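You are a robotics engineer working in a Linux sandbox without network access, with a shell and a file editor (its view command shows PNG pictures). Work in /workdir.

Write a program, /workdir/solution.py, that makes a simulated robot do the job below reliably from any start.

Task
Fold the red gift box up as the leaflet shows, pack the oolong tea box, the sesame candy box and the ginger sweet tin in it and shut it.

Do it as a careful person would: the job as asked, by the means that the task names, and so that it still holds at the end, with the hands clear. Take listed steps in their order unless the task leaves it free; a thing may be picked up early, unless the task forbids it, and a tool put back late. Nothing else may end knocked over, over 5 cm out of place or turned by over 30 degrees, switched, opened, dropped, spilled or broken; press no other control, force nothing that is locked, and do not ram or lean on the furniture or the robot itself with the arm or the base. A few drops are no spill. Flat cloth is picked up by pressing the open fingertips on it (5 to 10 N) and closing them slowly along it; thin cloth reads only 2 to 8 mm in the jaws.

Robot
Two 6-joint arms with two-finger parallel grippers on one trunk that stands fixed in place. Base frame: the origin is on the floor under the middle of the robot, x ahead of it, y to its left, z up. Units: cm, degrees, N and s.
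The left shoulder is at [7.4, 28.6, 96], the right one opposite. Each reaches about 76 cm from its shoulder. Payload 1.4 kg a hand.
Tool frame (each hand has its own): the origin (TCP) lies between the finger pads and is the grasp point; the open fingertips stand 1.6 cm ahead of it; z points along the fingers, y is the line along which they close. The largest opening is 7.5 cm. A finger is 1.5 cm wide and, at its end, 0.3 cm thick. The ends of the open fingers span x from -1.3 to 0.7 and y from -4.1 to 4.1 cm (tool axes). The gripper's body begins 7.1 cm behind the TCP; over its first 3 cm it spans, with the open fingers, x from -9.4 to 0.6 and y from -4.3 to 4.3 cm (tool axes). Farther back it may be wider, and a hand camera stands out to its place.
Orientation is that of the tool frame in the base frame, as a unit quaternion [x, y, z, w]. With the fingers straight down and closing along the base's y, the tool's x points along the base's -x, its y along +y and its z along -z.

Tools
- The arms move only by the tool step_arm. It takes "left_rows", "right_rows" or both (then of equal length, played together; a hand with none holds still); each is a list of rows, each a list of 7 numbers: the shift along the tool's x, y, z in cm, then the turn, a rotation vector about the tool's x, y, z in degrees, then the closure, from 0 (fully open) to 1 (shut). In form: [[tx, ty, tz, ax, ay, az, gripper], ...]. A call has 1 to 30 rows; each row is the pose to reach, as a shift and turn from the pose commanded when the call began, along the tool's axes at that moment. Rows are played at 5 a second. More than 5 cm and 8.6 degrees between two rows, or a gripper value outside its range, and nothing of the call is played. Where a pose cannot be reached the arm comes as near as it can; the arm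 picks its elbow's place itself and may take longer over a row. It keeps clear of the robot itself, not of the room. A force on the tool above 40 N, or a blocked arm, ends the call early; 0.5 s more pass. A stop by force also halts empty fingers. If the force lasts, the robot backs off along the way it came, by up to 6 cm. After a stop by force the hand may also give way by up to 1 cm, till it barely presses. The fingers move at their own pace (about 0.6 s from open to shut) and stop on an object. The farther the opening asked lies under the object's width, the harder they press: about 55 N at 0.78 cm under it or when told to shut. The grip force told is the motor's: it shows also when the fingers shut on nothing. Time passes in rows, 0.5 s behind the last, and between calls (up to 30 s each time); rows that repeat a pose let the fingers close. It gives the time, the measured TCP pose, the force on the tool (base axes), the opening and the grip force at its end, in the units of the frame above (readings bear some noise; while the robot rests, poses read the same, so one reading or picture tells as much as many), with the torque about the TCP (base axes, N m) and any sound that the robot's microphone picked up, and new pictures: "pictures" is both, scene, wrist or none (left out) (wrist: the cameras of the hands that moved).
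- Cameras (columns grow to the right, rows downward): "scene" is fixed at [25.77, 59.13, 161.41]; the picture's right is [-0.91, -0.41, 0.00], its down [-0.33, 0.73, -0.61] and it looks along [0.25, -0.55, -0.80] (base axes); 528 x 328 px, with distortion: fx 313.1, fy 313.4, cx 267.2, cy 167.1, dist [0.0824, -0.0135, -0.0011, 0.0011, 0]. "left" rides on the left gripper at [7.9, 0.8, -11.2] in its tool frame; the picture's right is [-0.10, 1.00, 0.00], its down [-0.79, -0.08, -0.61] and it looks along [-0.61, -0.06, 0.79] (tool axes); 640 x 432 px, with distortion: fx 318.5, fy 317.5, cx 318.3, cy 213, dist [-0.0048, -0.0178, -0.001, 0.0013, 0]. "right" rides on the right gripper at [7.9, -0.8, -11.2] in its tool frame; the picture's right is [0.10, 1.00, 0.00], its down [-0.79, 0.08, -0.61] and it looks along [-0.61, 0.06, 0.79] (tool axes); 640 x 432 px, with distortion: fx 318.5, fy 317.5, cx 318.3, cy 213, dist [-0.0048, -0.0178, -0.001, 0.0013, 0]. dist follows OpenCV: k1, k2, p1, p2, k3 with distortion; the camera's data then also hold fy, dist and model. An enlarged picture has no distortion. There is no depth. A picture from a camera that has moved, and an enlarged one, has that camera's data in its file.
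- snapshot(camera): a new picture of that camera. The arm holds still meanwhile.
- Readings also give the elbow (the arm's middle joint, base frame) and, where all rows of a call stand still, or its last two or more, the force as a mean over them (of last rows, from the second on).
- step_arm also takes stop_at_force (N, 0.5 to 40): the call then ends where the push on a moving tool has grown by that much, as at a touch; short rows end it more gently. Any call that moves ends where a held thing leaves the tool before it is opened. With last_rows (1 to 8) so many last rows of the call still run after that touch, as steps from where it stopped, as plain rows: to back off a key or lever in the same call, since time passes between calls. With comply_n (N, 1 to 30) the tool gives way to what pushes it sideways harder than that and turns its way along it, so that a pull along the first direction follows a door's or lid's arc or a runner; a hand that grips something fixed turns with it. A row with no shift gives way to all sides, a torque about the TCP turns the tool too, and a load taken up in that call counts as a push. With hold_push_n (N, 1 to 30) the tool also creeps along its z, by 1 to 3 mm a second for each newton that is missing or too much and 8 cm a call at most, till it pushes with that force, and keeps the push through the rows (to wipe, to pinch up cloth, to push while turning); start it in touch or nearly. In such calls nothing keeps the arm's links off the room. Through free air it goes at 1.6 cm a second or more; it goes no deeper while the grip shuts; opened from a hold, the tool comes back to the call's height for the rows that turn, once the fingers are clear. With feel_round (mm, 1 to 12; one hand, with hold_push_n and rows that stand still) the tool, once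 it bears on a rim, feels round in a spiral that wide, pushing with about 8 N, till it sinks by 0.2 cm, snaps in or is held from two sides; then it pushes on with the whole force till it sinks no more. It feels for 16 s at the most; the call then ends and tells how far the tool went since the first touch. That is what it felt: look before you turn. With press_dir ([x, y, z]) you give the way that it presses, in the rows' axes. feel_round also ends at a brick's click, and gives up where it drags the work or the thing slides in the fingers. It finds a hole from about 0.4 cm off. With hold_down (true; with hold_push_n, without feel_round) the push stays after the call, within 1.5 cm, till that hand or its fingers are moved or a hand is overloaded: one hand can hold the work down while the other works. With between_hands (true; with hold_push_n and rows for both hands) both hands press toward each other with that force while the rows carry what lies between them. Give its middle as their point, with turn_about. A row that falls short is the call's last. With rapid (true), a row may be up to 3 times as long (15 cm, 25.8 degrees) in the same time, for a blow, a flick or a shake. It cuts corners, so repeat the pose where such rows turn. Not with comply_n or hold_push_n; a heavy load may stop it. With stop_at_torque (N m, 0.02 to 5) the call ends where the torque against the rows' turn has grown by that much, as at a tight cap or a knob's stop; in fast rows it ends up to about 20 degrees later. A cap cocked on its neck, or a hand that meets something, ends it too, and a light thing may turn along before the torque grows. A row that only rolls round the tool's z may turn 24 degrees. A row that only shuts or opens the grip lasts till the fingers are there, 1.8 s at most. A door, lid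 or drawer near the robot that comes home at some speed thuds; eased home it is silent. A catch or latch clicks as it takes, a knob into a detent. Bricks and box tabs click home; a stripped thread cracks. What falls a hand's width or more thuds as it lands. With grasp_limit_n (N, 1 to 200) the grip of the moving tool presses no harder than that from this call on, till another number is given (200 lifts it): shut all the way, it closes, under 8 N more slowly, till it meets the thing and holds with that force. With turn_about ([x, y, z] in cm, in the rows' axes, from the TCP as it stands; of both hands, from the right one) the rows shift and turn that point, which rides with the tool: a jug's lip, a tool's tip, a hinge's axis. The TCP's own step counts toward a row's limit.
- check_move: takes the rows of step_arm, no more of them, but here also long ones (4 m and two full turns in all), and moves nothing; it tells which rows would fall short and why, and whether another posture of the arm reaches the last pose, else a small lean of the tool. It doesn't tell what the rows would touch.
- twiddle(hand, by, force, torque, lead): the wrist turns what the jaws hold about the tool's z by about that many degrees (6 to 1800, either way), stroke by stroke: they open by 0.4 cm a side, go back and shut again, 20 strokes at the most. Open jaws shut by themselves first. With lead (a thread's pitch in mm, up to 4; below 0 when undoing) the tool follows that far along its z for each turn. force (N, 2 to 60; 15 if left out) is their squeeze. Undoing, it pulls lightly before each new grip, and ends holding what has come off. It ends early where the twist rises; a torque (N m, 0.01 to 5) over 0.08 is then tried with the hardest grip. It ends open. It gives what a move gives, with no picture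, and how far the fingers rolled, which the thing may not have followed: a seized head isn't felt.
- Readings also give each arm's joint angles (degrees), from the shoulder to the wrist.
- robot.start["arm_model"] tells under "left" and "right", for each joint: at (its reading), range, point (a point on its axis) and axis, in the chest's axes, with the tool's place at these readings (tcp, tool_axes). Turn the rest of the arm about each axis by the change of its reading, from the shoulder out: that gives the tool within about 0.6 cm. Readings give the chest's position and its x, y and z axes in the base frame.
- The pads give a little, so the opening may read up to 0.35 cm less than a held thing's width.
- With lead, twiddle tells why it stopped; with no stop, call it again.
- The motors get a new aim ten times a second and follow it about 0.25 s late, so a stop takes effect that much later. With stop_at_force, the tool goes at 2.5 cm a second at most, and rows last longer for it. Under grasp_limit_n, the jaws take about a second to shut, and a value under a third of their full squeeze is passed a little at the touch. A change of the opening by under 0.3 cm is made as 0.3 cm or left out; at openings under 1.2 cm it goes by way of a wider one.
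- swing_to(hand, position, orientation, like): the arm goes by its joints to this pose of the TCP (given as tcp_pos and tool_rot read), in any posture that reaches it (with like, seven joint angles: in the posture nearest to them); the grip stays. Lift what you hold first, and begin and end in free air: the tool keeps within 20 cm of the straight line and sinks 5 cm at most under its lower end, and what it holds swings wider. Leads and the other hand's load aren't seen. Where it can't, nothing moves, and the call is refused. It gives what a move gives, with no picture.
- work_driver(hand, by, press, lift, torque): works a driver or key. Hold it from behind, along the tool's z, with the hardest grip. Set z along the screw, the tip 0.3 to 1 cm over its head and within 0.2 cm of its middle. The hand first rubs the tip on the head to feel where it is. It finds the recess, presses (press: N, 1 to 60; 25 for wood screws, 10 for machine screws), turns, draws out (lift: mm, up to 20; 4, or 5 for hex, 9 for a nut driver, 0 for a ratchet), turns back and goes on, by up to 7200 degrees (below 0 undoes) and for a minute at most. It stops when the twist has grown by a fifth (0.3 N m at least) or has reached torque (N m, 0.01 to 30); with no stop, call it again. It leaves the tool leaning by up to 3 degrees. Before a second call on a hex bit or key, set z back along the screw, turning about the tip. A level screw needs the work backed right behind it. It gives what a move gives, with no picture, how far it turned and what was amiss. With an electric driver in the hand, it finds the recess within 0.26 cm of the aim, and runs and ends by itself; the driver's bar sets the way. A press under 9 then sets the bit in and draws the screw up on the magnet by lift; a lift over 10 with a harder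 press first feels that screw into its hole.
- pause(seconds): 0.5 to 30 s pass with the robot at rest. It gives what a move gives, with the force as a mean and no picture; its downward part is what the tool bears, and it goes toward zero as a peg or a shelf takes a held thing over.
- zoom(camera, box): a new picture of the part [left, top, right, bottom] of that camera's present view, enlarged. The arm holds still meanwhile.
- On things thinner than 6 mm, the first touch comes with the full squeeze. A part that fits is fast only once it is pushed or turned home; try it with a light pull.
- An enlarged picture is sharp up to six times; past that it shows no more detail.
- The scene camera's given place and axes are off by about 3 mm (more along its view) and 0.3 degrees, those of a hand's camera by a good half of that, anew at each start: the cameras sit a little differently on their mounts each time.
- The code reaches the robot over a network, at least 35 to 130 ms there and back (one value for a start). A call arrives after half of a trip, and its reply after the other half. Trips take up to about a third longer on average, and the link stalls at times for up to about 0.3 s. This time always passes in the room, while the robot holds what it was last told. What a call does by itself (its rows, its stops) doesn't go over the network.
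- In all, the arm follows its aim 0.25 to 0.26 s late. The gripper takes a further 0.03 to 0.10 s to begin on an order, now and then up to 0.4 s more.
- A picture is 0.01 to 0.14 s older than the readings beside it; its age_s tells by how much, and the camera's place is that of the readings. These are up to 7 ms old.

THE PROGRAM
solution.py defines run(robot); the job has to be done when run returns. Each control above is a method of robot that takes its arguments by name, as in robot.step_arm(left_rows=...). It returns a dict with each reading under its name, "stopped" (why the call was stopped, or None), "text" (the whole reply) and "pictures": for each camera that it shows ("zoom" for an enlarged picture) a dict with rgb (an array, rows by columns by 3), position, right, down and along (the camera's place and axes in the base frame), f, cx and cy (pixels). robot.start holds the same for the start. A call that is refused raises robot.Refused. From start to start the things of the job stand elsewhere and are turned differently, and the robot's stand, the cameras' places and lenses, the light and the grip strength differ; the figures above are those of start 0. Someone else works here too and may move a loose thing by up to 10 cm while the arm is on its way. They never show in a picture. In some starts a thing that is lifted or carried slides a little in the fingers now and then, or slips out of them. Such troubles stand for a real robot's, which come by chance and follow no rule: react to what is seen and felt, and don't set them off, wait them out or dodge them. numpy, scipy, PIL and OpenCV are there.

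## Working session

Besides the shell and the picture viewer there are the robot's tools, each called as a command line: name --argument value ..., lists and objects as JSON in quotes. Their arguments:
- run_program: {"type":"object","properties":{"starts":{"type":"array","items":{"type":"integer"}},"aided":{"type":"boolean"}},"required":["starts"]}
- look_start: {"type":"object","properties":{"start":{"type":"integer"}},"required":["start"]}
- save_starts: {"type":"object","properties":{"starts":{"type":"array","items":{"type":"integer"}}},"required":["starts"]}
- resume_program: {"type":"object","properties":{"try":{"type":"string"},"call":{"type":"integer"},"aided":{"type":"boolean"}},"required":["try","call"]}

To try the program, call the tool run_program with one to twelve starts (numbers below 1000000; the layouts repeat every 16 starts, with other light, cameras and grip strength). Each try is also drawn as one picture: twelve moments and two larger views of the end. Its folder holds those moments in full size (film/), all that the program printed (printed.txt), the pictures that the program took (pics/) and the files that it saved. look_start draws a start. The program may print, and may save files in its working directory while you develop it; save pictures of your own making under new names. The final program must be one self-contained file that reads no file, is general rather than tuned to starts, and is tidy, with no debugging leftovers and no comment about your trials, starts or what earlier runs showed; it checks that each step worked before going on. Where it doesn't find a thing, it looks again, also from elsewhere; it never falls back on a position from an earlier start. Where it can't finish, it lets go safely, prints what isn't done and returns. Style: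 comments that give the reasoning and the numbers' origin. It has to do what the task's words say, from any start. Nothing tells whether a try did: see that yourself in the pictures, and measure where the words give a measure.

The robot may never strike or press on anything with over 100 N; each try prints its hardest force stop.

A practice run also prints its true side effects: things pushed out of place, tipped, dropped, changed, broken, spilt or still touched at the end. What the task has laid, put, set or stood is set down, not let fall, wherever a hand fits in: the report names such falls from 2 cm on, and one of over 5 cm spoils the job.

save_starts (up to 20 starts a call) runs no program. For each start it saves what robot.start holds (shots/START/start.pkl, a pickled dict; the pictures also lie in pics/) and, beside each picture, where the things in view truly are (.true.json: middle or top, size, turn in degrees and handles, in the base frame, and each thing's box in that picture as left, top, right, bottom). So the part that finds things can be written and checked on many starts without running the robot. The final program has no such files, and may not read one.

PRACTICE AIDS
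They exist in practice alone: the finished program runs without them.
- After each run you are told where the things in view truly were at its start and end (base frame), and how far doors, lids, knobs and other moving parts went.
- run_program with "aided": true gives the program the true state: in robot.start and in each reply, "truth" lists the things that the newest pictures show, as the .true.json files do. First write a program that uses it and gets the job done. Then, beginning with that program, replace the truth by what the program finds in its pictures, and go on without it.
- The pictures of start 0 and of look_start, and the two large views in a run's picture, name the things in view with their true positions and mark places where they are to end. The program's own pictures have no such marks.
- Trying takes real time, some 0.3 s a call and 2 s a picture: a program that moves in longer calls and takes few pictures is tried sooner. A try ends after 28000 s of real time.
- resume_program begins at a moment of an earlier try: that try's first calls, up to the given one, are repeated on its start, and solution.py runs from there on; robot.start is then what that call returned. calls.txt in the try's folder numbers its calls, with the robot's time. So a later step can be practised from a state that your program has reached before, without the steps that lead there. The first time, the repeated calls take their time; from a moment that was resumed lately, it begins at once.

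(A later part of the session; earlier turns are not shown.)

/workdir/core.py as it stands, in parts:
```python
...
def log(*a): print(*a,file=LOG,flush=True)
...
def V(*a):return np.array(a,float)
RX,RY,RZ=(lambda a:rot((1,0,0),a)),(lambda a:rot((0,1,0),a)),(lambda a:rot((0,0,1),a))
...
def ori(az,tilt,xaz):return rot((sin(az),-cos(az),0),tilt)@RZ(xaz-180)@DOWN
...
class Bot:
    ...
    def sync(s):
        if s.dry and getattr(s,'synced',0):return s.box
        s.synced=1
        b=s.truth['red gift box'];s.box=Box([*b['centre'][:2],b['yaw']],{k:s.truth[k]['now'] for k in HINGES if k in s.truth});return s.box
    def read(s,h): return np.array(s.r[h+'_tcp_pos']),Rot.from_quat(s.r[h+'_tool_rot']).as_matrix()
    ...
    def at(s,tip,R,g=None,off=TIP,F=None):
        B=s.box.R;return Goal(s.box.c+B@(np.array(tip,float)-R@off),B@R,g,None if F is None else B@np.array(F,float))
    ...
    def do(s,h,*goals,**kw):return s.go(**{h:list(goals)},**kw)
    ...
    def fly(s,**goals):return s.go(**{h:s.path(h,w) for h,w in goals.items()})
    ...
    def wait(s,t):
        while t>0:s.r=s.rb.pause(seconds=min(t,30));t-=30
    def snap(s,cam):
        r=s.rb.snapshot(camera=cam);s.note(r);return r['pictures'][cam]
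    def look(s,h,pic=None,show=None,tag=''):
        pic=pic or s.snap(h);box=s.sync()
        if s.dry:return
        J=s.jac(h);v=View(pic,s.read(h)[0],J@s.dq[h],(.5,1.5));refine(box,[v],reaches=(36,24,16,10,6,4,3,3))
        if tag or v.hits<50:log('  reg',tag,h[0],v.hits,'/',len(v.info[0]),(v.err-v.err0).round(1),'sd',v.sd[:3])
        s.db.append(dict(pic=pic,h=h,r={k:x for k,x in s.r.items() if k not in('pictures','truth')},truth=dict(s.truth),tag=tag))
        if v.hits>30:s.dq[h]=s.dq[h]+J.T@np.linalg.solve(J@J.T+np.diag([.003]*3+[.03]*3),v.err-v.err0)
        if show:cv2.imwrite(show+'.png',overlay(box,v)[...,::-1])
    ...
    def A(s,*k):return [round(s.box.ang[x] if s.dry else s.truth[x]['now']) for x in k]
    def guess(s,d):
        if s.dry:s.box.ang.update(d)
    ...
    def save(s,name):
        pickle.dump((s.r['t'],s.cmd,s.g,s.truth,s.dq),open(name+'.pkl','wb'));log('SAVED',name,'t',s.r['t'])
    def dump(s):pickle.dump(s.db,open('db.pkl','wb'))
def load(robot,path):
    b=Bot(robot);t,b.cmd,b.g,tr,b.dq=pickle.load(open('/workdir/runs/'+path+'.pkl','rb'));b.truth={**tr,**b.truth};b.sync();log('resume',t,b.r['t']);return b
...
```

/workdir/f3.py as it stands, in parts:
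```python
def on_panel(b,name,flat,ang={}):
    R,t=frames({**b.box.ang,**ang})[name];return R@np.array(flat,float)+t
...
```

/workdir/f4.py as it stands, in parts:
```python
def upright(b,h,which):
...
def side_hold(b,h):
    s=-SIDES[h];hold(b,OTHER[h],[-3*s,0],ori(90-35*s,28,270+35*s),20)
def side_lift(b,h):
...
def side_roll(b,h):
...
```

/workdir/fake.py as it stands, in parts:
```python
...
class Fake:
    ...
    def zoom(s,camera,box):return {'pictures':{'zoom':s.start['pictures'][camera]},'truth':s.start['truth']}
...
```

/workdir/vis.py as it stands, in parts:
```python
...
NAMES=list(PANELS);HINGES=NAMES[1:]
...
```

```bash
cd /workdir && cat vis.py; for f in f1.py f2.py f3.py f4.py e11.py e13.py e14.py; do echo "#### $f"; cat $f; done
```

```text
# ---------------------------------------------------------------- the box
def both(P): return P+[(-x,y) for x,y in P[::-1] if x]
HALF=.15
PANELS={'floor':(None,None,None,both([(10.33,-6.4),(10.33,6.4)]),[]),
 'front wall':('floor',(0,-6.4),(-1,0,0),both([(10.1,-13.2),(10.1,-6.4)]),[[(1,-13.2),(10.1,-13.2)],[(-10.1,-13.2),(-1,-13.2)],[(-1,-13.2),(-.85,-12.65),(-.5,-12.3),(0,-12.17),(.5,-12.3),(.85,-12.65),(1,-13.2)]]),
 'back wall':('floor',(0,6.4),(1,0,0),both([(10.1,6.4),(10.1,13.25)]),[]),
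 'lid':('back wall',(0,13.25),(1,0,0),both([(9.3,13.25),(9.3,25.72)]),[]),
 'tuck flap':('lid',(0,25.72),(1,0,0),both([(8.85,25.72),(8.85,29.6),(8.67,30.52),(8.15,31.3),(7.37,31.82),(6.45,32.0)]),None)}
for s,n in((1,'right '),(-1,'left ')):
    m=lambda P:[(s*x,y) for x,y in P][::s];ax=(0,-s,0)
    ear=[(10,6.75),(15.7,6.75),(16.05,7.1),(16.05,11.42),(13.6,12.78),(10,13.03)]
    PANELS[n+'back ear']=('back wall',(s*10,0),ax,m(ear),None)
    PANELS[n+'front ear']=('front wall',(s*10,0),ax,m([(x,-y) for x,y in ear[::-1]]),None)
    PANELS[n+'outer wall']=('floor',(s*10.33,0),ax,m([(10.33,-6.55),(17.13,-6.55),(17.13,6.55),(10.33,6.55)]),[m([(10.33,-6.55),(17.13,-6.55)]),m([(17.13,6.55),(10.33,6.55)])])
    PANELS[n+'wall top']=(n+'outer wall',(s*17.13,0),ax,m([(17.13,-6.15),(17.8,-6.15),(17.8,6.15),(17.13,6.15)]),[])
    PANELS[n+'inner wall']=(n+'wall top',(s*17.8,0),ax,m([(17.8,-6.15),(24.55,-5.85),(24.55,5.85),(17.8,6.15)]),[m([(17.8,-6.15),(24.55,-5.85),(24.55,-4.7)]),m([(24.55,-2),(24.55,2)]),m([(24.55,4.7),(24.55,5.85),(17.8,6.15)])])
    PANELS[n+'lid wing']=('lid',(s*9.18,0),ax,m([(9.18,13.4),(10.7,13.8),(12.2,14.8),(13.8,16.7),(15.15,18.8),(15.15,23),(9.18,25.15)]),None)
SLOTS=[[(x-.25,y-1.32),(x-.25,y+1.32),(x+.25,y+1.32),(x+.25,y-1.32)] for x in(-9.67,9.67) for y in(-3.33,3.33)]
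NAMES=list(PANELS);HINGES=NAMES[1:]
def frames(ang):
    F={'floor':(np.eye(3),np.array([0,0,HALF]))}
    for k in HINGES:
        par,pt,ax=PANELS[k][:3];R0,t0=F[par];R=rot(ax,ang.get(k,0));p=np.array([*pt,0.]);F[k]=(R0@R,t0+R0@(p-R@p))
    return F
def outline_samples(step=.45):
    """points on the panels' borders: panel, place and outward normal in the flat blank, cut edge or crease"""
    out=[]
    for i,(k,(par,pt,ax,poly,cuts)) in enumerate(PANELS.items()):
        if cuts is None:
            j=next(j for j in range(len(poly)) if all(abs(np.cross([*np.subtract(poly[j-d],pt),0],ax)[2])<.01 for d in(0,1)))
            cuts=[poly[j:]+poly[:j]]
        cut=[(a,b) for c in cuts for a,b in zip(c,c[1:])]
        folds=[(a,b) for a,b in zip(poly,poly[1:]+poly[:1]) if (a,b) not in cut and np.hypot(*np.subtract(a,b))>3 and not(a[1]==b[1]<-13 or abs(a[0]+b[0])>49)]
        slots=[(a,b) for c in SLOTS for a,b in zip(c,c[1:]+c[:1])] if k=='floor' else []
        for segs,is_cut in((cut,1),(folds,0),(slots,2)):
            for a,b in segs:
                d=np.subtract(b,a);L=np.hypot(*d);n=max(1,int(L/step/(1 if is_cut else 2)))
                out+=[(i,*(a+d*(t+.5)/n),d[1]/L,-d[0]/L,is_cut) for t in range(n)]
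    return np.array(out)
SAMPLES=outline_samples();S_PANEL=SAMPLES[:,0].astype(int);S_CUT=SAMPLES[:,5]>0
def carried(k):return [k]+[x for c in HINGES if PANELS[c][0]==k for x in carried(c)]
MOVES={k:np.isin(S_PANEL,[NAMES.index(c) for c in carried(k)]) for k in HINGES}
POLY={k:np.array(v[3]) for k,v in PANELS.items()}
def ray_hits(F,eye,P):
    """for rays from eye through the points P: the ray parameter at which each panel is met, else inf"""
    out=np.full((len(NAMES),len(P)),np.inf)
    for i,k in enumerate(NAMES):
        R,t=F[k];e=(eye-t)@R;d=(P-eye)@R;s=-e[2]/np.where(np.abs(d[:,2])<1e-9,1e-9,d[:,2]);q=e[:2]+s[:,None]*d[:,:2]
        V=POLY[k];E=np.roll(V,-1,0)-V;N=np.c_[-E[:,1],E[:,0]]
        out[i]=np.where((q@N.T>=(V*N).sum(1)).all(1)&(s>0),s,np.inf)
    return out
def project(c,P):
    d=P-c['position'];z=np.maximum(d@c['along'],.5);x=d@c['right']/z;y=d@c['down']/z
    if c.get('dist') is not None:
        k1,k2,p1,p2,k3=c['dist'];r2=np.minimum(x*x+y*y,2.5);k=1+r2*(k1+r2*(k2+r2*k3))
        x,y=x*k+2*p1*x*y+p2*(r2+2*x*x),y*k+p1*(r2+2*y*y)+2*p2*x*y
    return np.stack([c['f']*x+c['cx'],(c.get('fy') or c['f'])*y+c['cy']],-1)
def sample(img,u):
    return cv2.remap(img,np.float32(u[...,0]),np.float32(u[...,1]),cv2.INTER_LINEAR,borderValue=0)
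class View:
    """A picture, its colour classes and the error of its camera's place (shift, turn about the pivot)."""
    def __init__(s,pic,pivot=None,err=None,sigma=(1.,3.),grey=None):
        s.pic=pic;s.pivot=np.array(pic['position'] if pivot is None else pivot,float)
        s.err=np.zeros(6) if err is None else np.array(err,float);s.err0=s.err.copy();s.sigma=np.repeat(sigma,3)
        f=cv2.GaussianBlur(pic['rgb'].astype(np.float32),(0,0),.6)+4
        if grey is None:grey=np.median(f[395:425,230:400].reshape(-1,3),0)
        s.grey=grey;f*=np.float32(np.mean(grey)/np.array(grey));r,g,b=cv2.split(f)
        s.a=np.log(r/g);s.b=np.log(g/b);s.r=r
        s.red=((s.a>.62)&(s.b<.2+.3*(s.a-.62)+.15)).astype(np.float32)
        s.pale=((s.a<.5)&(s.b>.16)&(g>38)).astype(np.float32)
        s.level=g-.42*r
    def cam(s):
        R=Rot.from_rotvec(np.radians(s.err[3:])).as_matrix();c=dict(s.pic)
        for k in('right','down','along'):c[k]=R@np.array(c[k])
        c['position']=s.pivot+s.err[:3]+R@(np.array(c['position'])-s.pivot);return c
class Box:
    def __init__(s,pose,ang=None):s.pose=np.array(pose,float);s.ang={k:0. for k in HINGES};s.ang.update(ang or {});s.z=74.
    def copy(s):return Box(s.pose,s.ang)
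    @property
    def R(s):return rot([0,0,1],s.pose[2])
    @property
    def c(s):return np.array([*s.pose[:2],s.z])
    def frames(s):
        R,c=s.R,s.c;return {k:(R@A,c+R@t) for k,(A,t) in frames(s.ang).items()}
def border(F,cam):
    """world points and outward normals of the border samples, on the face that the camera sees"""
    A=np.array([F[k][0] for k in NAMES])[S_PANEL];t=np.array([F[k][1] for k in NAMES])[S_PANEL]
    M=t+np.einsum('nij,nj->ni',A[:,:,:2],SAMPLES[:,1:3]);N=np.einsum('nij,nj->ni',A[:,:,:2],SAMPLES[:,3:5])
    up=A[:,:,2]*np.sign(((cam['position']-M)*A[:,:,2]).sum(1))[:,None]
    away=((cam['position']-M)*N).sum(1)<0
    return M+HALF*up,N,up
def visible(F,cam,shape):
    P,N,up=border(F,cam);eye=cam['position'];ray=eye-P;dist=np.linalg.norm(ray,axis=1);ray/=dist[:,None]
    u=project(cam,P);t=project(cam,P+.05*np.cross(up,N))-u;t/=np.linalg.norm(t,axis=1)[:,None]+1e-9
    n=np.c_[t[:,1],-t[:,0]];n*=np.sign(((project(cam,P+.05*N)-u)*n).sum(1))[:,None]
    ok=((P-eye)@cam['along']>4)&(u>4).all(1)&(u<np.array(shape[1::-1])-5).all(1)&((ray*up).sum(1)>.13)
    i=np.flatnonzero(ok);px=dist[i]/cam['f'];n3=n[i,:1]*cam['right']+n[i,1:]*cam['down']
    inner=ray_hits(F,eye,P[i]-2.5*px[:,None]*n3);inner[S_PANEL[i],np.arange(len(i))]=np.inf
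    side=2*HALF*np.abs((up[i]*n3).sum(1))*((ray[i]*N[i]).sum(1)>0)
    outer=ray_hits(F,eye,P[i]+(side+.1+2*px)[:,None]*n3).min(0)
    free=np.isinf(outer)|(SAMPLES[i,5]==2)&(outer>1)
    ok[i]=(inner.min(0)>1)&(free|S_CUT[i]&(side>1.5*px)&(outer>1))
    return np.flatnonzero(ok),P,u,n
def find_edges(v,u,n,reach):
    """along each normal, the nearest place where red card gives way to wood or to the pale cut edge"""
    s=np.arange(-reach-3,reach+3.01,.5);U=u[:,None]+n[:,None]*s[None,:,None]
    L,red,pale=(sample(x,U) for x in(v.level,v.red,v.pale))
    D=(L[:,7:-5]-L[:,5:-7])*((red[:,:-12]>.5)&(np.maximum(np.maximum(pale[:,12:],pale[:,10:-2]),pale[:,8:-4])>.5))
    s=s[6:-6];k=(np.minimum(D,25)*.9+D*.1).__mul__(1-.5*np.abs(s)/reach).argmax(1);j=np.arange(len(k))
    near=np.abs(s[None]-s[k][:,None])<=1.01;w=np.maximum(D,0)**2*near
    return (w*s).sum(1)/(w.sum(1)+1e-9),D[j,k]>5
def refine(box,views,free=(),pose_sigma=None,reaches=(24,16,10,6,4,3,3),ang_sigma=15.):
    """Gauss-Newton fit of camera errors, box pose and free hinges to the edges found"""
    free=list(free);x0=np.r_[box.pose,[box.ang[k] for k in free]];nb=3+len(free)
    sig=np.r_[pose_sigma or (1e-3,)*3,np.broadcast_to(ang_sigma,len(free)),np.concatenate([v.sigma for v in views])]
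    for reach in reaches:
        F=box.frames();J=[];r=[];info=[]
        for m,v in enumerate(views):
            cam=v.cam();i,P,u,n=visible(F,cam,v.red.shape)
            if not len(i):info.append((i,i,i,i));continue
            e,good=find_edges(v,u[i],n[i],reach);info.append((i,u[i],good,e));i=i[good];P=P[i]
            d=P-cam['position'];z=d@cam['along'];n3=n[i,:1]*cam['right']+n[i,1:]*cam['down']
            g=cam['f']/z[:,None]*(n3-((n3*d).sum(1)/z)[:,None]*cam['along']);rad=np.pi/180
            A=np.zeros((len(i),len(sig)));A[:,:2]=g[:,:2];A[:,2]=np.cross(P-box.c,g)[:,2]*rad
            for j,k in enumerate(free):
                par,pt,ax=PANELS[k][:3];R,t=F[par];A[:,3+j]=np.cross(P-t-R@[*pt,0],g)@(R@ax)*MOVES[k][i]*rad
            A[:,nb+6*m:nb+6*m+3]=-g;A[:,nb+6*m+3:nb+6*m+6]=-np.cross(P-v.pivot-v.err[:3],g)*rad
            w=np.where(S_CUT[i],1,.5)/np.hypot(1.5,.15*cam['f']/z);J.append(A*w[:,None]);r.append(e[good]*w)
        if not J:break
        J=np.vstack(J);r=np.concatenate(r)
        dev=np.r_[np.r_[box.pose,[box.ang[k] for k in free]]-x0,np.concatenate([v.err-v.err0 for v in views])];dx=np.zeros(len(sig))
        for scale in(reach/4,reach/7,reach/10):
            w=1/(1+((r-J@dx)/max(scale,.4))**2);H=J.T@(J*w[:,None])+np.diag(sig**-2.)
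            dx=np.linalg.solve(H,J.T@(w*r)-dev/sig**2)
        box.pose+=dx[:3]
        for j,k in enumerate(free):box.ang[k]+=dx[3+j]
        for m,v in enumerate(views):v.err+=dx[nb+6*m:nb+6*m+6];v.info=info[m]
    sd=np.sqrt(np.diag(np.linalg.inv(H))) if len(J) else sig
    for m,v in enumerate(views):v.sd=sd[nb+6*m:nb+6*m+6];v.info=info[m];v.hits=int((info[m][2]&(np.abs(info[m][3])<1.5)).sum()) if len(info[m][0]) else 0
    return dict(zip(free,sd[3:nb]))
def overlay(box,v):
    im=v.pic['rgb'].copy();i,u,good,e=v.info
    for q,g,x in zip(u,good,e):cv2.circle(im,tuple(np.round(q).astype(int)),1,(0,255,255) if g and abs(x)<1.5 else (0,0,255),-1)
    return im
#### f1.py
def front_lift(b,X=-6):
    RH=ori(280,40,180);HP=[X,3.5,.3];A=lambda:b.A('front wall')[0];h='right'
    b.fly(left=b.at([X,5,5],RH,1),right=b.at([X,-12,5],ori(90,6,180),0));b.look('left');b.look('right')
    b.do('left',b.at(HP,RH,1));b.do('left',b.at(HP,RH,1,F=[0,-3,-22]),v=1)
    L=lambda y,z,F=None,g=0:b.at([X,y,z],RL,g,fing(RL,[0,1,0],g),F)
    tip=lambda:b.tip(h,fing(RL,[0,1,0],b.g[h]))
    for t,N,D in((6,12,6),(15,12,6),(28,10,4),(28,9,4)):
        RL=ori(90,t,180)
        b.do(h,L(-15,2),L(-14.2,.1),L(-14.2,.1,[0,0,-3]),v=1);b.look(h);z0=tip()[2]
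        b.do(h,L(-13.2,z0,[0,5,-3]),L(-13.2,z0,[0,N+2,-D]),v=.6);b.look(h);y0=tip()[1];log('t',t,A(),z0,tip())
        def arc(a):
            t=min(5,a/3);n=N*min(1,(70-a)/40)
            return L(y0+6.8-6.8*cos(a),z0+6.8*sin(a),[0,n*cos(a)+t*sin(a),-n*sin(a)+t*cos(a)])
        out=[]
        for a in [0,3,6,9,12,15,18,21,24,27,30,35,42,49,56]:
            b.do(h,arc(a),v=.3,pictures='wrist' if a%6==0 else None);a%6 or out.append(A())
            if tip()[2]>3.8 or tip()[1]>y0+3:break
        log(out)
        if tip()[2]>3.7 and tip()[1]<y0+3.5:break
        b.do(h,L(-15,tip()[2]),L(-16,3),v=1,pictures='wrist');b.ang()
    b.do(h,L(-10,3.5,[0,4,1]),L(-8.5,4,[0,5,1]),v=1,pictures='wrist');log(A(),tip())
    b.do(h,L(-13,2),L(-21,2),L(-17,2,g=1),L(-17,1,g=1),v=1);b.look(h);log(A(),tip())
def front_fold(b,plan,X=-6):
    h='right';A=lambda:b.A('front wall')[0];RL=ori(90,28,180);HP=[X,5.8,.3];RH=ori(275,50,180)
    b.do('left',b.at([X,3.5,.4],ori(280,40,180),1),b.at([X,5.8,2],RH,1),v=1.5);b.look('left');b.do('left',b.at(HP,RH,1),b.at(HP,RH,1,F=[0,-2,-16]),v=1.5)
    def W(a,F=0,r=5):return b.at([X,-6.4-r*cos(a)-.45*sin(a),.15+r*sin(a)-.45*cos(a)],RL,1,F=[0,F*sin(a),F*cos(a)])
    for a,hold in plan:
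        a0=A();rr=lambda x:4.3 if x<120 else 5
        b.do(h,W(a0-15,0,4.5),*[W(x,7,rr(x)) for x in np.arange(a0+10,a,8)],W(a,7,rr(a)),v=1,pictures='wrist');a1=A()
        b.wait(hold);b.look(h);a3=A()
        b.do(h,*[W(x) for x in np.arange(a-10,a*.5-10,-10)],v=1.5,pictures='wrist');log(a,hold,'held',a1,a3,'free',A(),b.r['t'])
#### f2.py
def lid_edge(a,s=0,bend=1.):
    """point on the tuck flap s cm from its edge, with the give of the two outer creases"""
    k=bend*min(1,a/16);R,t=frames({'back wall':a,'lid':13*k,'tuck flap':4*k})['tuck flap'];return R@[0,32-s,-.15]+t,a+17*k
def back_goal(b,a,T=0,X=-5,bend=1.):
    t=np.interp(a,[3,20,45,70,90,133],[54,48,30,15,5,15]);lean=np.interp(a,[3,40,90,133],[15,25,30,15])
    R=RY(-lean)@ori(270,t,180);e,c=lid_edge(a,np.interp(a,[14,30],[1.5,4]),bend)
    return b.at(e+[X,0,0],R,0,fing(R,[0,-1,0]),[0,-T*sin(c),T*cos(c)])
def back_lift(b,X=-5):
    h='left';RH=ori(65,34,240);HP=[X,2.5,.3];RL=ori(270,10,180);off=fing(RL,[0,-1,0]);L=lambda y,z,F=None:b.at([X,y,z],RL,0,off,F)
    b.fly(left=L(30,10),right=b.at([X,0,12],RH,1));b.look('left',tag='l');b.look('right',tag='r')
    b.do('right',b.at([X,2.5,2],RH,1),b.at(HP,RH,1),v=2);b.do('right',b.at(HP,RH,1,F=[0,2,-18]),v=1,tag='hold')
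    b.do(h,L(33.2,2),L(33,.1),L(33,.1,[0,0,-3]),v=1.5);b.look(h,tag='land');z0=b.tip(h,off)[2]
    b.do(h,L(32,z0,[0,-4,-3]),L(32,z0,[0,-7,-3]),v=.6);b.look(h,tag='push');log(b.tip(h,off),b.force(h))
    y0=b.tip(h,off)[1];rep=lambda t:log(t,b.A('back wall','lid','tuck flap'),b.tip(h,off),b.force(h).round(0))
    def E(a,N):
        e=lid_edge(a)[0];d=V(0,6.4,0)-e;d/=np.linalg.norm(d);e+=d*min(a/100,.2);R=RY(-min(a,25)*.6)@ori(270,np.interp(a,[0,20],[10,18]),180)
        return b.at(e+[X,0,z0],R,0,off,N*d+min(1.5,a/4)*V(0,-sin(a),cos(a)))
    for A in((0,1,2,3,5),(8,12,16),(20,24),(27,30)):
        b.do(h,*[E(a,6) for a in A],v=.4 if A[0]<5 else 1,pictures='both');rep(A[-1])
    b.wait(5);b.do(h,E(24,3),E(16,2),E(8,1),L(35,3),v=1.5,pictures='both');rep('set');b.look(h,tag='set');log(b.box.frames()['tuck flap'][0]@[0,32,0]+b.box.frames()['tuck flap'][1])
    R=RY(-15)@ori(270,54,180);b.do(h,b.at([X,34,1.5],R,0,off),b.at([X,33.5,.5],R,0,off),v=1.5);b.look(h,tag='under')
    b.do(h,b.at([X,30.3,.5],R,0,off),v=1,pictures='wrist');rep('in')
    for A in((8,12,15,20),(26,32,38,45),(52,58,64)):
        b.do(h,*[back_goal(b,a,1.5) for a in A],v=1.5,pictures='both');rep(A[-1])
def back_fold(b):
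    h='left';RH=ori(65,34,240);X=-5
    b.do(h,*[back_goal(b,a,bend=k) for a,k in((56,.8),(48,.5),(40,.2),(33,0))],v=1.5,pictures='both');b.ang('relaxed')
    b.do('right',b.at([X,2.5,.5],RH,1),b.at([X,-2,11],RH,1),v=2);RH=ori(70,30,270);HP=[-19,1,.3]
    b.do('right',b.at([-19,-3,11],RH,1),b.at([-19,1,2],RH,1),v=2);b.look('right',tag='side');b.do('right',b.at(HP,RH,1),b.at(HP,RH,1,F=[0,0,-20]),v=1,tag='hold')
    a=122;b.do(h,*[back_goal(b,a,2) for a in(42,52,62,70,80,90,100,108,116,122)],v=1.5,pictures='both')
    for i in range(3):
        if b.A('back wall')[0]>131:break
        a+=min(12,133-b.A('back wall')[0]);b.do(h,back_goal(b,a,2),v=1,pictures='both');b.ang(a)
    b.wait(30);b.snap('scene');b.ang('held')
    b.do(h,*[back_goal(b,a,bend=k) for a,k in((122,.9),(112,.7),(100,.5),(90,.2),(80,0),(74,0))],v=1.5,pictures='both');b.ang('free')
    w=back_goal(b,72,bend=0);b.do(h,Goal(w.p-6*w.R[:,2],w.R),v=1.5);b.do('right',b.at(HP,RH,1),b.at([-19,-3,12],RH,1),v=2);b.park('right');b.snap('scene');b.ang('end')
#### f3.py
def on_panel(b,name,flat,ang={}):
    R,t=frames({**b.box.ang,**ang})[name];return R@np.array(flat,float)+t
def carry(b,poses,h='left',X=-6):
    a=b.A('front wall')[0];b.sync();b.skip=['front wall'];R=RX(90-a)@RY(-25)@DOWN;P=lambda r:on_panel(b,'front wall',[X,-6.4-r,0]);O=V(0,0,0)
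    b.fly(**{h:b.at(P(13),R,.3,O)});b.look(h,tag='carry');b.do(h,b.at(P(9.5),R,.3,O),b.at(P(5),R,.3,O),v=2);b.do(h,b.at(P(5),R,1,O),grasp_limit_n=20,tag='pinch')
    tip=b.tip(h,O);Rg=b.box.R.T@b.pose(h)[1]
    for goal in poses:
        p0=b.box.pose.copy();n=int(max(abs(goal[2]-p0[2])/5,np.hypot(*(goal[:2]-p0[:2]))/2))+1;G=[]
        for t in np.arange(1,n+1)/n:b.box.pose=p0+(goal-p0)*t;G.append(b.at(tip+[0,0,.15],Rg,1,O))
        b.skip=NAMES;b.do(h,*G,v=1.5,w=4,pictures='scene');b.ang('carried')
    b.do(h,b.at(tip,Rg,.5,O));b.do(h,b.at(P(13),R,.5,O),v=2);b.look(h,tag='carried');b.skip=[]
def hold(b,h,tip,R,N=18):
    b.fly(**{h:b.at(V(*tip[:2],10)-R[:,2]*3,R,1)});b.look(h)
    b.do(h,b.at(V(*tip[:2],2),R,1),b.at(V(*tip[:2],.3),R,1),v=2);b.do(h,b.at(V(*tip[:2],.3),R,1,F=[0,0,-N]),v=1)
def unhold(b,h):
    p,R=b.pose(h);b.do(h,Goal(p+[0,0,.3],R),v=1);b.do(h,Goal(p+[0,0,12],R))
def ear(b,h,which):
    s=-SIDES[h];f=-1 if which=='front' else 1;name='%s %s ear'%(h,which);b.skip=[name]
    def G(e,F=0,up=0,gapz=0):
        r,z=np.interp(e,[0,60],[5,4.2]),np.interp(e,[0,60],[3.5,4.4])
        R=ori(90+s*np.interp(e,[100,150],[48,32]),np.interp(e,[-20,70],[60,30]),270+92*s) if f>0 else ori(90+s*np.interp(e,[0,100],[70,95]),30,270+70*s)
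        n=frames({**b.box.ang,name:e})[name][0][:,2]
        return b.at(on_panel(b,name,[s*(10+r),f*(6.4+z),-.6],{name:e})+up*(-R[:,2]),R,1,F=F*n)
    e0=b.A(name)[0]-22
    b.fly(**{h:G(e0,up=8)});b.look(h,tag=name);b.do(h,G(e0,up=3),G(e0),v=2)
    e=145;b.do(h,*[G(x,2) for x in np.arange(e0+20,e,12)],G(e,2),v=1,pictures='both')
    for i in range(3):
        got=b.A(name)[0];log('  ear',e,got,b.A(which+' wall'),b.tip(h),b.force(h).round(0))
        if got>147 or b.dry:break
        e+=min(15,151-got);b.do(h,G(e,2),v=1,pictures='both')
    b.wait(25);b.look(h);b.do(h,*[G(x) for x in np.arange(e-12,60,-12)],G(60),v=1.5);b.do(h,G(60,up=9),pictures='both');b.guess({name:88});b.ang(name);b.sync();b.skip=[]
def ears(b,h):
    s=-SIDES[h];o=OTHER[h];hold(b,o,[-14*s,0],ori(90-60*s,25,270+45*s))
    ear(b,h,'front');b.do(h,b.at([s*22,-4,12],ori(90+50*s,45,270+65*s),1));ear(b,h,'back');unhold(b,o)
#### f4.py
def upright(b,h,which):
    s=-SIDES[h];name=which+' wall';b.skip=NAMES;a0=b.A(name)[0]
    if which=='front':
        R=ori(90+30*s,25,270+60*s);G=lambda a,up=0,F=0:b.at(on_panel(b,name,[5*s,-11.4,-.6],{name:a})-up*R[:,2],R,1,F=[0,F,0])
    else:
        R=ori(90+90*s,50,270+70*s);G=lambda a,up=0,F=0:b.at(on_panel(b,h+' lid wing',[13.3*s,20,-.7],{name:a})-up*R[:,2],R,1,F=[0,-F/3,0])
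    d=22 if which=='front' else 9
    b.fly(**{h:G(a0-d,7)});b.look(h,tag=name);b.do(h,G(a0-d),v=2);b.do(h,G(a0),G(80,F=2),G(92,F=3),v=1,pictures='both');a1=b.A(name);b.wait(10)
    b.do(h,G(80),G(a0-d),v=.7,pictures='both');b.do(h,G(a0-d,7),pictures='both');log('upright',which,a0,a1,b.A(name));b.sync()
def side_names(h):return [h+x for x in(' outer wall',' wall top',' inner wall')]
def side_pt(b,h,a,p,r,z=-.15):
    n=side_names(h);return on_panel(b,n[2],[-SIDES[h]*(17.8+r),0,z],dict(zip(n,(a,p/2,p/2))))
def side_hold(b,h):
    s=-SIDES[h];hold(b,OTHER[h],[-3*s,0],ori(90-35*s,28,270+35*s),20)
def side_lift(b,h):
    s=-SIDES[h];n=side_names(h);b.skip=NAMES;RL=ori(90+90*s,10,270);off=fing(RL,[-s,0,0]);L=lambda x,z,F=(0,0):b.at([s*x,0,z],RL,0,off,[-s*F[0],0,F[1]])
    rep=lambda t:log(t,b.A(*n),b.tip(h,off),b.force(h).round(0))
    b.fly(**{h:L(24,9)});b.look(h,tag='side');b.do(h,L(25.8,2),L(25.6,.1),L(25.6,.1,(0,-3)),v=1.5);b.look(h);z0=b.tip(h,off)[2]
    b.do(h,L(24.55,z0,(4,-3)),L(24.55,z0,(7,-3)),v=.6);b.look(h);rep('pushed')
    def E(a,N):
        e=side_pt(b,h,a,min(a,14),6.75);d=V(s*10.33,0,0)-e;d/=np.linalg.norm(d);R=ori(90+90*s,np.interp(a,[0,40],[10,22]),270)
        return b.at(e+[0,0,z0],R,0,off,N*d+min(1.5,a/4)*V(-s*sin(a),0,cos(a)))
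    for A in((0,1,2,4,7,10),(15,20,25),(30,35,40),(46,52,58)):
        b.do(h,*[E(a,np.interp(a,[0,10,40],[6,5,3])) for a in A],v=.4 if A[0]<5 else .8,pictures='wrist');rep(A[-1])
    p=b.tip(h,off);b.do(h,L(s*p[0]+7,p[2]-3),L(29,8),v=1.5,pictures='wrist');rep('set');b.look(h)
def side_roll(b,h):
    s=-SIDES[h];n=side_names(h);a0,t0,i0=b.A(*n);p0=t0+i0;b.skip=NAMES;r=4.6
    def G(a,p,g=1,F=(0,0),dr=0,dn=0,dx=0):
        c=a+p;R=RX(np.interp(c,[40,120],[15,25]))@ori(90+90*s,np.interp(c,[35,75,105,150,190,230],[58,50,35,25,10,0]),270)
        return b.at(side_pt(b,h,a,p,r+dr,-.25-dn)+[dx*s,0,0],R,g,fing(R,[s,0,0],g),[s*F[0],0,F[1]])
    rep=lambda t:log(t,b.A(*n),b.A('front wall','back wall',h+' front ear',h+' back ear'),b.tip(h,fing(b.box.R.T@b.pose(h)[1],[s,0,0],b.g[h])),b.force(h).round(0),b.r[h+'_width'])
    b.do(h,G(a0,p0,dr=5,dn=1.5),v=2);b.look(h,tag='roll');b.do(h,G(a0,p0,dn=1.2),v=1.5);p1=p0+8
    b.do(h,*[G(a,p1) for a in np.arange(a0,92,10)],G(92,p1),v=1,pictures='both');rep('up')
    for P,g in(((p1+10,50,65),1),((80,95),1),((105,),0),((115,125),0),((135,145),0)):
        b.do(h,*[G(90,p,g,(-3*cos(p) if p<90 else 0,-3*sin(p))) for p in P if p>p1],v=.7,w=4,pictures='both');rep(P[-1])
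    b.zoom([5*s,0,4],14);b.save('rolled')
    x=s*side_pt(b,h,90,145,r,-.25)[0];R=RX(25)@ori(0,0,270);z=side_pt(b,h,90,145,r)[2]
    for w,xo,dz in((5.5,x+5.5,0),(10.55-x,10.55,0),(2.4,10.55,-.4),(1.6,10.55,-.6),(1,10.55,-.6),(0,10.1,-.6)):
        b.do(h,*[b.at([s*(xo-w/2),0,z+dz],R,1-w/7.5)]*2,v=.7,pictures='both',grasp_limit_n=40);rep('w %.1f'%w)
    b.do(h,*[b.at([s*9.5,0,z],R,.5)]*2);b.do(h,b.at([s*9.5,-4,12],R,.5),pictures='both');b.ang('side')
#### e11.py
def run(robot):
    b=Bot(robot);drag(b,(48,9.5,0));front_lift(b)
    front_fold(b,((132,35),))
    b.do('right',b.at([-6,-16,12],ori(90,28,180),1));b.do('left',b.at([-6,5.8,.4],ori(275,50,180),1),b.at([-6,12,10],ori(275,50,180),1));b.snap('right');b.ang();b.save('front')
    back_lift(b);b.save('lifted');back_fold(b);b.save('back');b.dump()
#### e13.py
def run(robot):
    b=load(robot,'033_start15/front');b.skip=NAMES
    back_lift(b);back_fold(b);b.guess({'back wall':80,'lid':5});b.save('back')
    b.do('left',b.at([-14,14,27],RY(-20)@ori(270,10,180),0),b.at([-14,-4,17],RY(-25)@DOWN,0))
    carry(b,[V(46,22,-15),V(45,22,-82),V(40,22,-82)]);b.save('turned')
    ears(b,'right');b.save('rears');ears(b,'left');b.zoom([0,0,5],20);b.save('ears');b.dump()
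#### e14.py
def run(robot):
    b=load(robot,'035_start15/rears');b.guess({'front wall':68,'back wall':62})
    b.do('right',b.at([14,-4,16],ori(150,30,330),1));side_hold(b,'right');b.snap('scene');b.sync()
    upright(b,'right','front');b.do('right',b.at([22,-4,16],ori(170,40,330),1));upright(b,'right','back');b.do('right',b.at([24,0,14],ori(170,30,300),1));b.save('upright')
    side_lift(b,'right');b.guess({'right outer wall':25});b.save('sidelift');side_roll(b,'right');b.zoom([5,0,4],14);b.save('side');b.dump()
```

```bash
cd /workdir && cat pl.py fake.py lg.sh mk.sh last.sh; ls runs | tail -5; ls runs/035_start15
```

```text
"""planning helpers on top of core/vis"""
import sys,os
for f in('arm0','core','vis'):exec(open('/workdir/%s.py'%f).read().replace("LOG=open('log.txt','w')","LOG=sys.stdout"))
st=pickle.load(open('/workdir/shots/4/start.pkl','rb'));ARM={h:Arm(st,h) for h in SIDES}
def panel_gap(box,S,skip=()):
    best=(9,'')
    for k,(R,t) in box.frames().items():
        if k in skip or (abs(R[2,2])>.995 and t[2]<74.5):continue
        P=POLY[k];L=(S[:,:3]-t)@R;E=np.roll(P,-1,0)-P;D=L[:,None,:2]-P
        u=np.clip((D*E).sum(2)/(E*E).sum(1),0,1);d=np.linalg.norm(D-u[...,None]*E,axis=2).min(1)
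        inside=(E[:,0]*D[...,1]-E[:,1]*D[...,0]>=0).all(1);d=np.hypot(np.where(inside,0,d),L[:,2])-.15-S[:,3]
        if d.min()<best[0]:best=(round(d.min(),1),'%s/%d'%(k,d.argmin()))
    return best
def hand(box,h,tip,R,g,off=TIP):
    Rw=box.R@R;p=box.c+box.R@np.array(tip,float)-Rw@off;a=ARM[h];q,e=a.solve(p,Rw)
    m=np.minimum(q-a.rng[:,0],a.rng[:,1]-q);S=a.spheres(q,g)
    return dict(q=q,lim=m.min() if e<.05 else -e,S=S,body=bodygap(S),table=np.delete(S[:,2]-S[:,3],[0,1,2,3,10,11,12,13]).min()-74)
def show(H,tag='',box=None,skip=(),other=None):print(tag,'lim %.0f body %.1f table %.1f'%(H['lim'],H['body'],H['table']),H['q'].round(0),'%.1f %s'%panel_gap(box,H['S'],skip) if box else '','arms %.1f'%gap(H['S'],other['S']) if other else '')
def holder(boxes,h,tip,others,g=1,azs=range(0,360,20),tilts=(10,20,30,40,50),xazs=range(0,360,30),n=3,skip=()):
    out=[]
    for az in azs:
      for t in tilts:
        for xa in xazs:
            H=hand(boxes[0],h,tip,ori(az,t,xa),g)
            if H['lim']<3:continue
            ga=min([gap(H['S'],o['S']) for o in others]+[9]);pg=min(panel_gap(b,H['S'],skip) for b in boxes)
            out.append((min(ga-1,pg[0]+1,H['table']+1,H['body']+1,H['lim']/3),az,t,xa,ga,pg,H['table'],H['body'],H['q']))
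    out.sort(key=lambda x:-x[0])
    for o in out[:n]:print('%.1f ori(%d,%d,%d) gap %.1f'%o[:5],'panel %.1f %s'%o[5],'table %.1f body %.1f'%o[6:8],o[8].round(0))
_q=ARM['left'].at;_p,_R=ARM['left'].fk(_q)
def hand_only(box,h,tip,R,g,off=TIP):
    S=ARM[h].spheres(ARM[h].at,g)[:37];p0,R0=ARM[h].fk(ARM[h].at);return (S[:,:3]-p0)@R0,S[:,3]
def dp(h,steps,cands,g=1,cap=2.2,maxturn=32,others=(),tipskip=(0,1,2,3,10,11,12,13),offf=None):
    """steps: (box, tip, touched panels); best smooth sequence of ori(az,tilt,xaz)"""
    L,rad=hand_only(None,h,None,None,g);Rs=[ori(*c) for c in cands];M=[];body=np.delete(np.arange(37),tipskip)
    for box,tip,touch in steps:
        m=[]
        for c,R in zip(cands,Rs):
            off=TIP if offf is None else offf(R);S=np.c_[((L-off)@R.T+tip)@box.R.T+box.c,rad];v=np.delete(S[:,2]-S[:,3],[0,1,2,3,10,11,12,13]).min()-74
            if v>.8:v=min(v,panel_gap(box,S,touch)[0])
            if v>.3:v=min(v,panel_gap(box,S[body])[0]+.7)
            if v>.3:
                H=hand(box,h,tip,R,g,off);v=min([v,H['lim']/4,H['body']+1,panel_gap(box,H['S'][37:])[0]]+[gap(H['S'],o['S'])-1 for o in others])
            m.append(min(v,cap))
        M.append(np.array(m))
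    Q=np.array([Rot.from_matrix(R).as_quat() for R in Rs]);D=2*np.degrees(np.arccos(np.clip(np.abs(Q@Q.T),0,1)))
    C=np.exp(-2*M[0]);back=[]
    for m in M[1:]:
        T=C[:,None]+np.where(D>maxturn,99,1e-5*D**2);back.append(T.argmin(0));C=T.min(0)+np.exp(-2*m)
    i=[C.argmin()]
    for k in back[::-1]:i.append(k[i[-1]])
    print(h,' '.join('%s %.1f'%(cands[j],m[j]) for j,m in zip(i[::-1],M)))
"""kinematics-only dry run of solution.py: python3 fake.py START"""
import json,runpy
from pl import *
class Refused(Exception):pass
class Fake:
    Refused=Refused
    def __init__(s,n):
        s.start=pickle.load(open(f'/workdir/shots/{n}/start.pkl','rb'));T=s.T={}
        for c in('scene','left','right'):
            for t in json.load(open(f'/workdir/shots/{n}/pics/000_{c}.true.json'))['things']:T[t['name']]=t
        for k in HINGES:T.setdefault('red gift box '+k,{'name':'red gift box '+k,'now':0})
        s.start['truth']=list(T.values());s.r=dict(s.start);s.cmd={};s.q={};s.g={};s.n=0;s.told=set()
        if os.environ.get('FROM'):
            t,cmd,g,tr,err=pickle.load(open('/workdir/runs/'+os.environ['FROM']+'.pkl','rb'));s.T={v['name']:v for v in tr.values()};s.start['truth']=list(s.T.values())
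            for h in ARM:s.start.update({h+'_tcp_pos':list(cmd[h][0]),h+'_tool_rot':list(Rot.from_matrix(cmd[h][1]).as_quat()),h+'_joint angles':list(np.insert(ARM[h].solve(*cmd[h])[0],2,0))})
            s.r=dict(s.start);s.start=dict(s.start);del s.start['arm_model']
        for h in ARM:s.cmd[h]=(np.array(s.r[h+'_tcp_pos']),Rot.from_quat(s.r[h+'_tool_rot']).as_matrix());s.q[h]=np.array(s.r[h+'_joint angles'])[Arm.J];s.g[h]=0
    def place(s,p):s.T['red gift box'].update(centre=[p[0],p[1],74.1],yaw=p[2])
    def step_arm(s,left_rows=None,right_rows=None,**kw):
        rows={h:x for h,x in(('left',left_rows),('right',right_rows)) if x};c0=dict(s.cmd);w=[99,99,(9,'')];s.n+=1
        for i in range(len(list(rows.values())[0])):
            for h in rows:
                r=np.array(rows[h][i]);p,R=c0[h];new=(p+R@r[:3],R@vr(r[3:6]))
                if np.linalg.norm(new[0]-s.cmd[h][0])>5 or np.linalg.norm(rv(new[1].T@s.cmd[h][1]))>8.6:print('ROW TOO LONG',s.n)
                s.cmd[h]=new;s.g[h]=r[6];s.q[h]=ARM[h].ik(*new,s.q[h])[0]
            S={h:ARM[h].spheres(s.q[h],s.g[h]) for h in ARM}
            w=[min(w[0],gap(S['left'],S['right'])),min([w[1]]+[bodygap(S[h]) for h in rows]),min([w[2]]+[panel_gap(s.bot.box,S[h][np.r_[4:10,14:len(S[h])]],getattr(s.bot,'skip',())) for h in rows])]
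        if w[0]<1 or w[1]<.3 or w[2][0]<-.3:
            f=sys._getframe(1)
            while f.f_code.co_name in('go','do','fly','park'):f=f.f_back
            if f.f_lineno not in s.told:print('call',s.n,list(rows),'arms %.1f body %.1f'%tuple(w[:2]),'%.1f %s'%w[2],open('/workdir/solution.py').readlines()[f.f_lineno-1].strip()[:70]);s.told.add(f.f_lineno)
        s.r=dict(s.r,t=s.r['t']+1,text='',stopped=None)
        for h in ARM:s.r.update({h+'_tcp_pos':list(s.cmd[h][0]),h+'_tool_rot':list(Rot.from_matrix(s.cmd[h][1]).as_quat()),h+'_joint angles':list(np.insert(s.q[h],2,0)),h+'_width':7.5*(1-s.g[h])})
        return s.r
    def pause(s,seconds):return s.r
    def snapshot(s,camera):return {'pictures':s.start['pictures'],'truth':s.start['truth']}
    def zoom(s,camera,box):return {'pictures':{'zoom':s.start['pictures'][camera]},'truth':s.start['truth']}
os.makedirs('/tmp/fk',exist_ok=True);os.chdir('/tmp/fk')
runpy.run_path('/workdir/solution.py')['run'](Fake(int(sys.argv[1])))
print(''.join(l[:130].rstrip()+'\n' for l in open('log.txt') if 'UNREACH' in l)[:700],'dry run ok')
#!/bin/bash
# log of the last run, with the call numbers of the saved moments
R=${1:-$(/workdir/last.sh)}; echo $R; cut -c1-${W:-170} $R/log.txt | head -${N:-70}
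grep SAVED $R/log.txt | while read a n b t; do awk -v t=$t -v n=$n '$2<=t+.25{k=$1} END{printf "%s=call %s; ",n,k}' $R/calls.txt; done; date +%T
#!/bin/bash
cat arm0.py core.py vis.py "$@" > solution.py
python3 -m py_compile solution.py
#!/bin/bash
R=$(ls -d /workdir/runs/* | sort -t/ -k4 -n | tail -1); echo $R
031_start15
032_start15
033_start15
034_start15
035_start15
back.pkl
calls.txt
db.pkl
ears.pkl
film
film.png
log.txt
pics
printed.txt
rears.pkl
solution.py
turned.pkl
```

View /workdir/runs/035_start15/film.png

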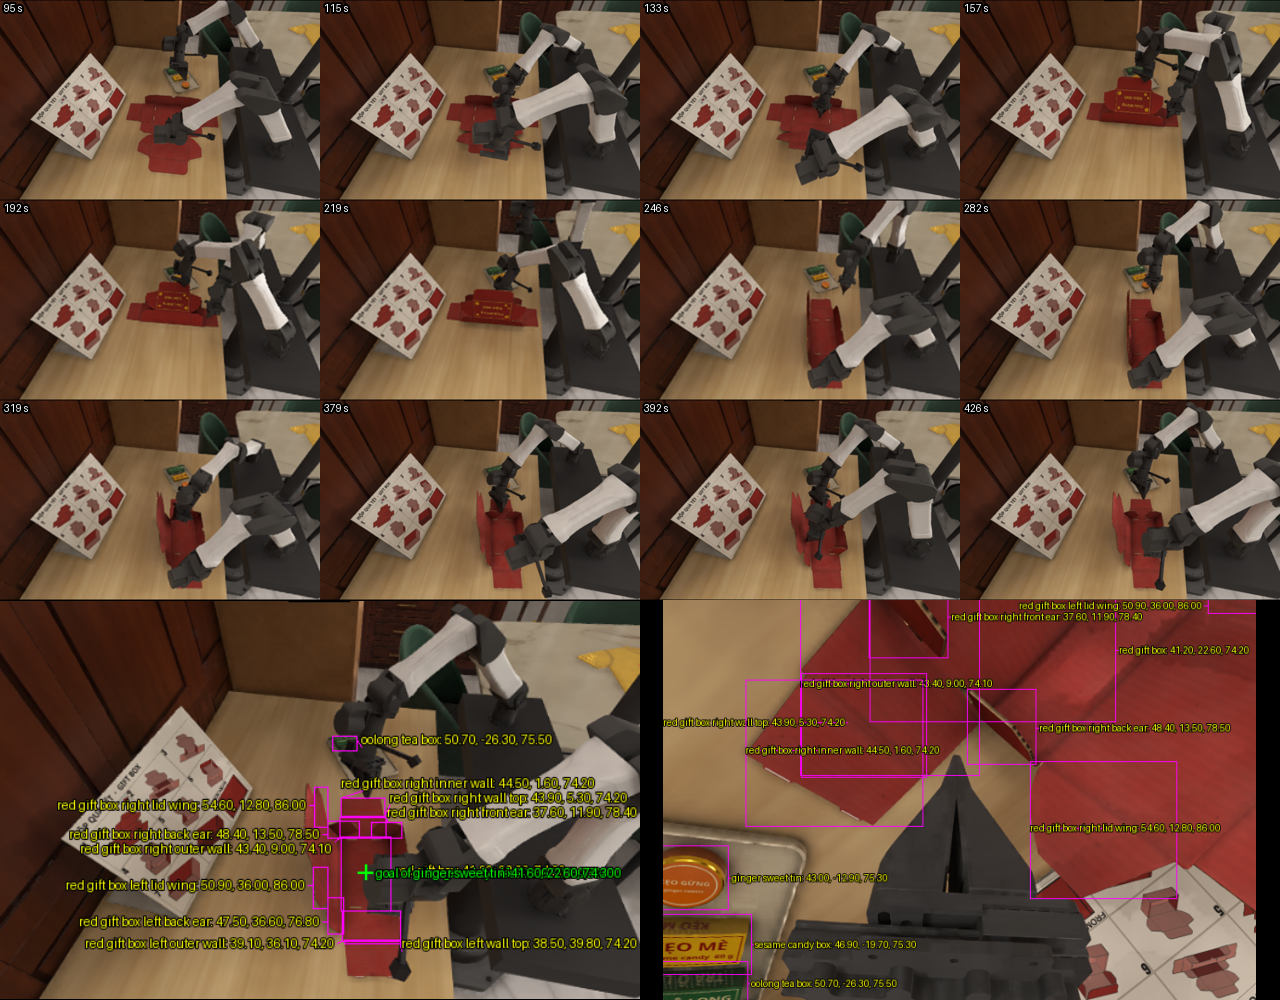

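```bash
cd /workdir && cat runs/035_start15/printed.txt | head -30; ./mk.sh f1.py f2.py f3.py f4.py e14.py && FROM=035_start15/rears python3 fake.py 15
```

```text
call 6 ['right'] arms -0.6 body 1.1 9.0  b.fly(**{h:G(a0-d,7)});b.look(h,tag=name);b.do(h,G(a0-d),v=2);b.do(h,G
call 8 ['right'] arms -0.6 body 1.1 9.0  b.do(h,G(80),G(a0-d),v=.7,pictures='both');b.do(h,G(a0-d,7),pictures='
  FLY UNREACH right 4.72580111677411 [ 25.  75.  12.  66.  43. -40.]
  UNREACH  right 0 [55.03  5.43 89.37] e 1.42 [ 26.  68.  29.  56.  44. -39.]
  UNREACH  right 0 [52.78  8.29 86.07] e 0.4 [ 30.  79.  12.  60.  45. -36.]
  UNREACH  right 2 [49.84  9.28 88.7 ] e 0.22 [ 32.  75.  14.  65.  45. -36.]
  UNREACH  right 0 [54.06  6.93 87.51] e 1.72 [ 28.  71.  27.  56.  44. -39.]
  UNREACH  right 1 [43.71  6.76 88.05] e 0.24 [36. 73. 14. 82. 71. 29.]
 dry run ok
```

```bash
cd /workdir && python3 - <<'E'
s=open('f4.py').read()
i=s.index('def side_names')
s='''def upright(b,h,which):
    s=-SIDES[h];name=which+' wall';b.skip=NAMES;a0=b.A(name)[0];f=-1 if which=='front' else 1;O=V(0,0,.6);ear='%s %s ear'%(h,which)
    R=RX(25 if f>0 else 20)@RY(10*s)@ori(0,0,270)
    G=lambda a,g,up=0:b.at(on_panel(b,ear,[s*14.3,f*10,0],{name:a})-up*R[:,2],R,g,O)
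    b.fly(**{h:G(a0,.4,7)});b.look(h,tag=name);b.do(h,G(a0,.4),v=2);b.do(h,G(a0,1),grasp_limit_n=8)
    b.do(h,G((a0+92)/2,1),G(94,1),v=1,pictures='both');a1=b.A(name);b.wait(5)
    b.do(h,G(94,.4),G(94,.4),pictures='both');a2=b.A(name);b.do(h,G(90,.4,7),pictures='both');log('upright',which,a0,a1,a2,b.A(name,ear));b.sync()
'''+s[i:]
open('f4.py','w').write(s)
E
cat > e14.py <<'E'
def run(robot):
    b=load(robot,'035_start15/rears');b.guess({'front wall':68,'back wall':62})
    b.do('right',b.at([14,-4,16],ori(150,30,330),1));side_hold(b,'right');b.snap('scene');b.sync()
    upright(b,'right','front');upright(b,'right','back');b.save('upright')
    side_lift(b,'right');b.guess({'right outer wall':25});b.save('sidelift');side_roll(b,'right');b.zoom([5,0,4],14);b.save('side');b.dump()
E
./mk.sh f1.py f2.py f3.py f4.py e14.py && FROM=035_start15/rears python3 fake.py 15
```

```text
  UNREACH  right 1 [43.71  6.76 88.05] e 0.24 [36. 73. 14. 82. 71. 29.]
 dry run ok
```

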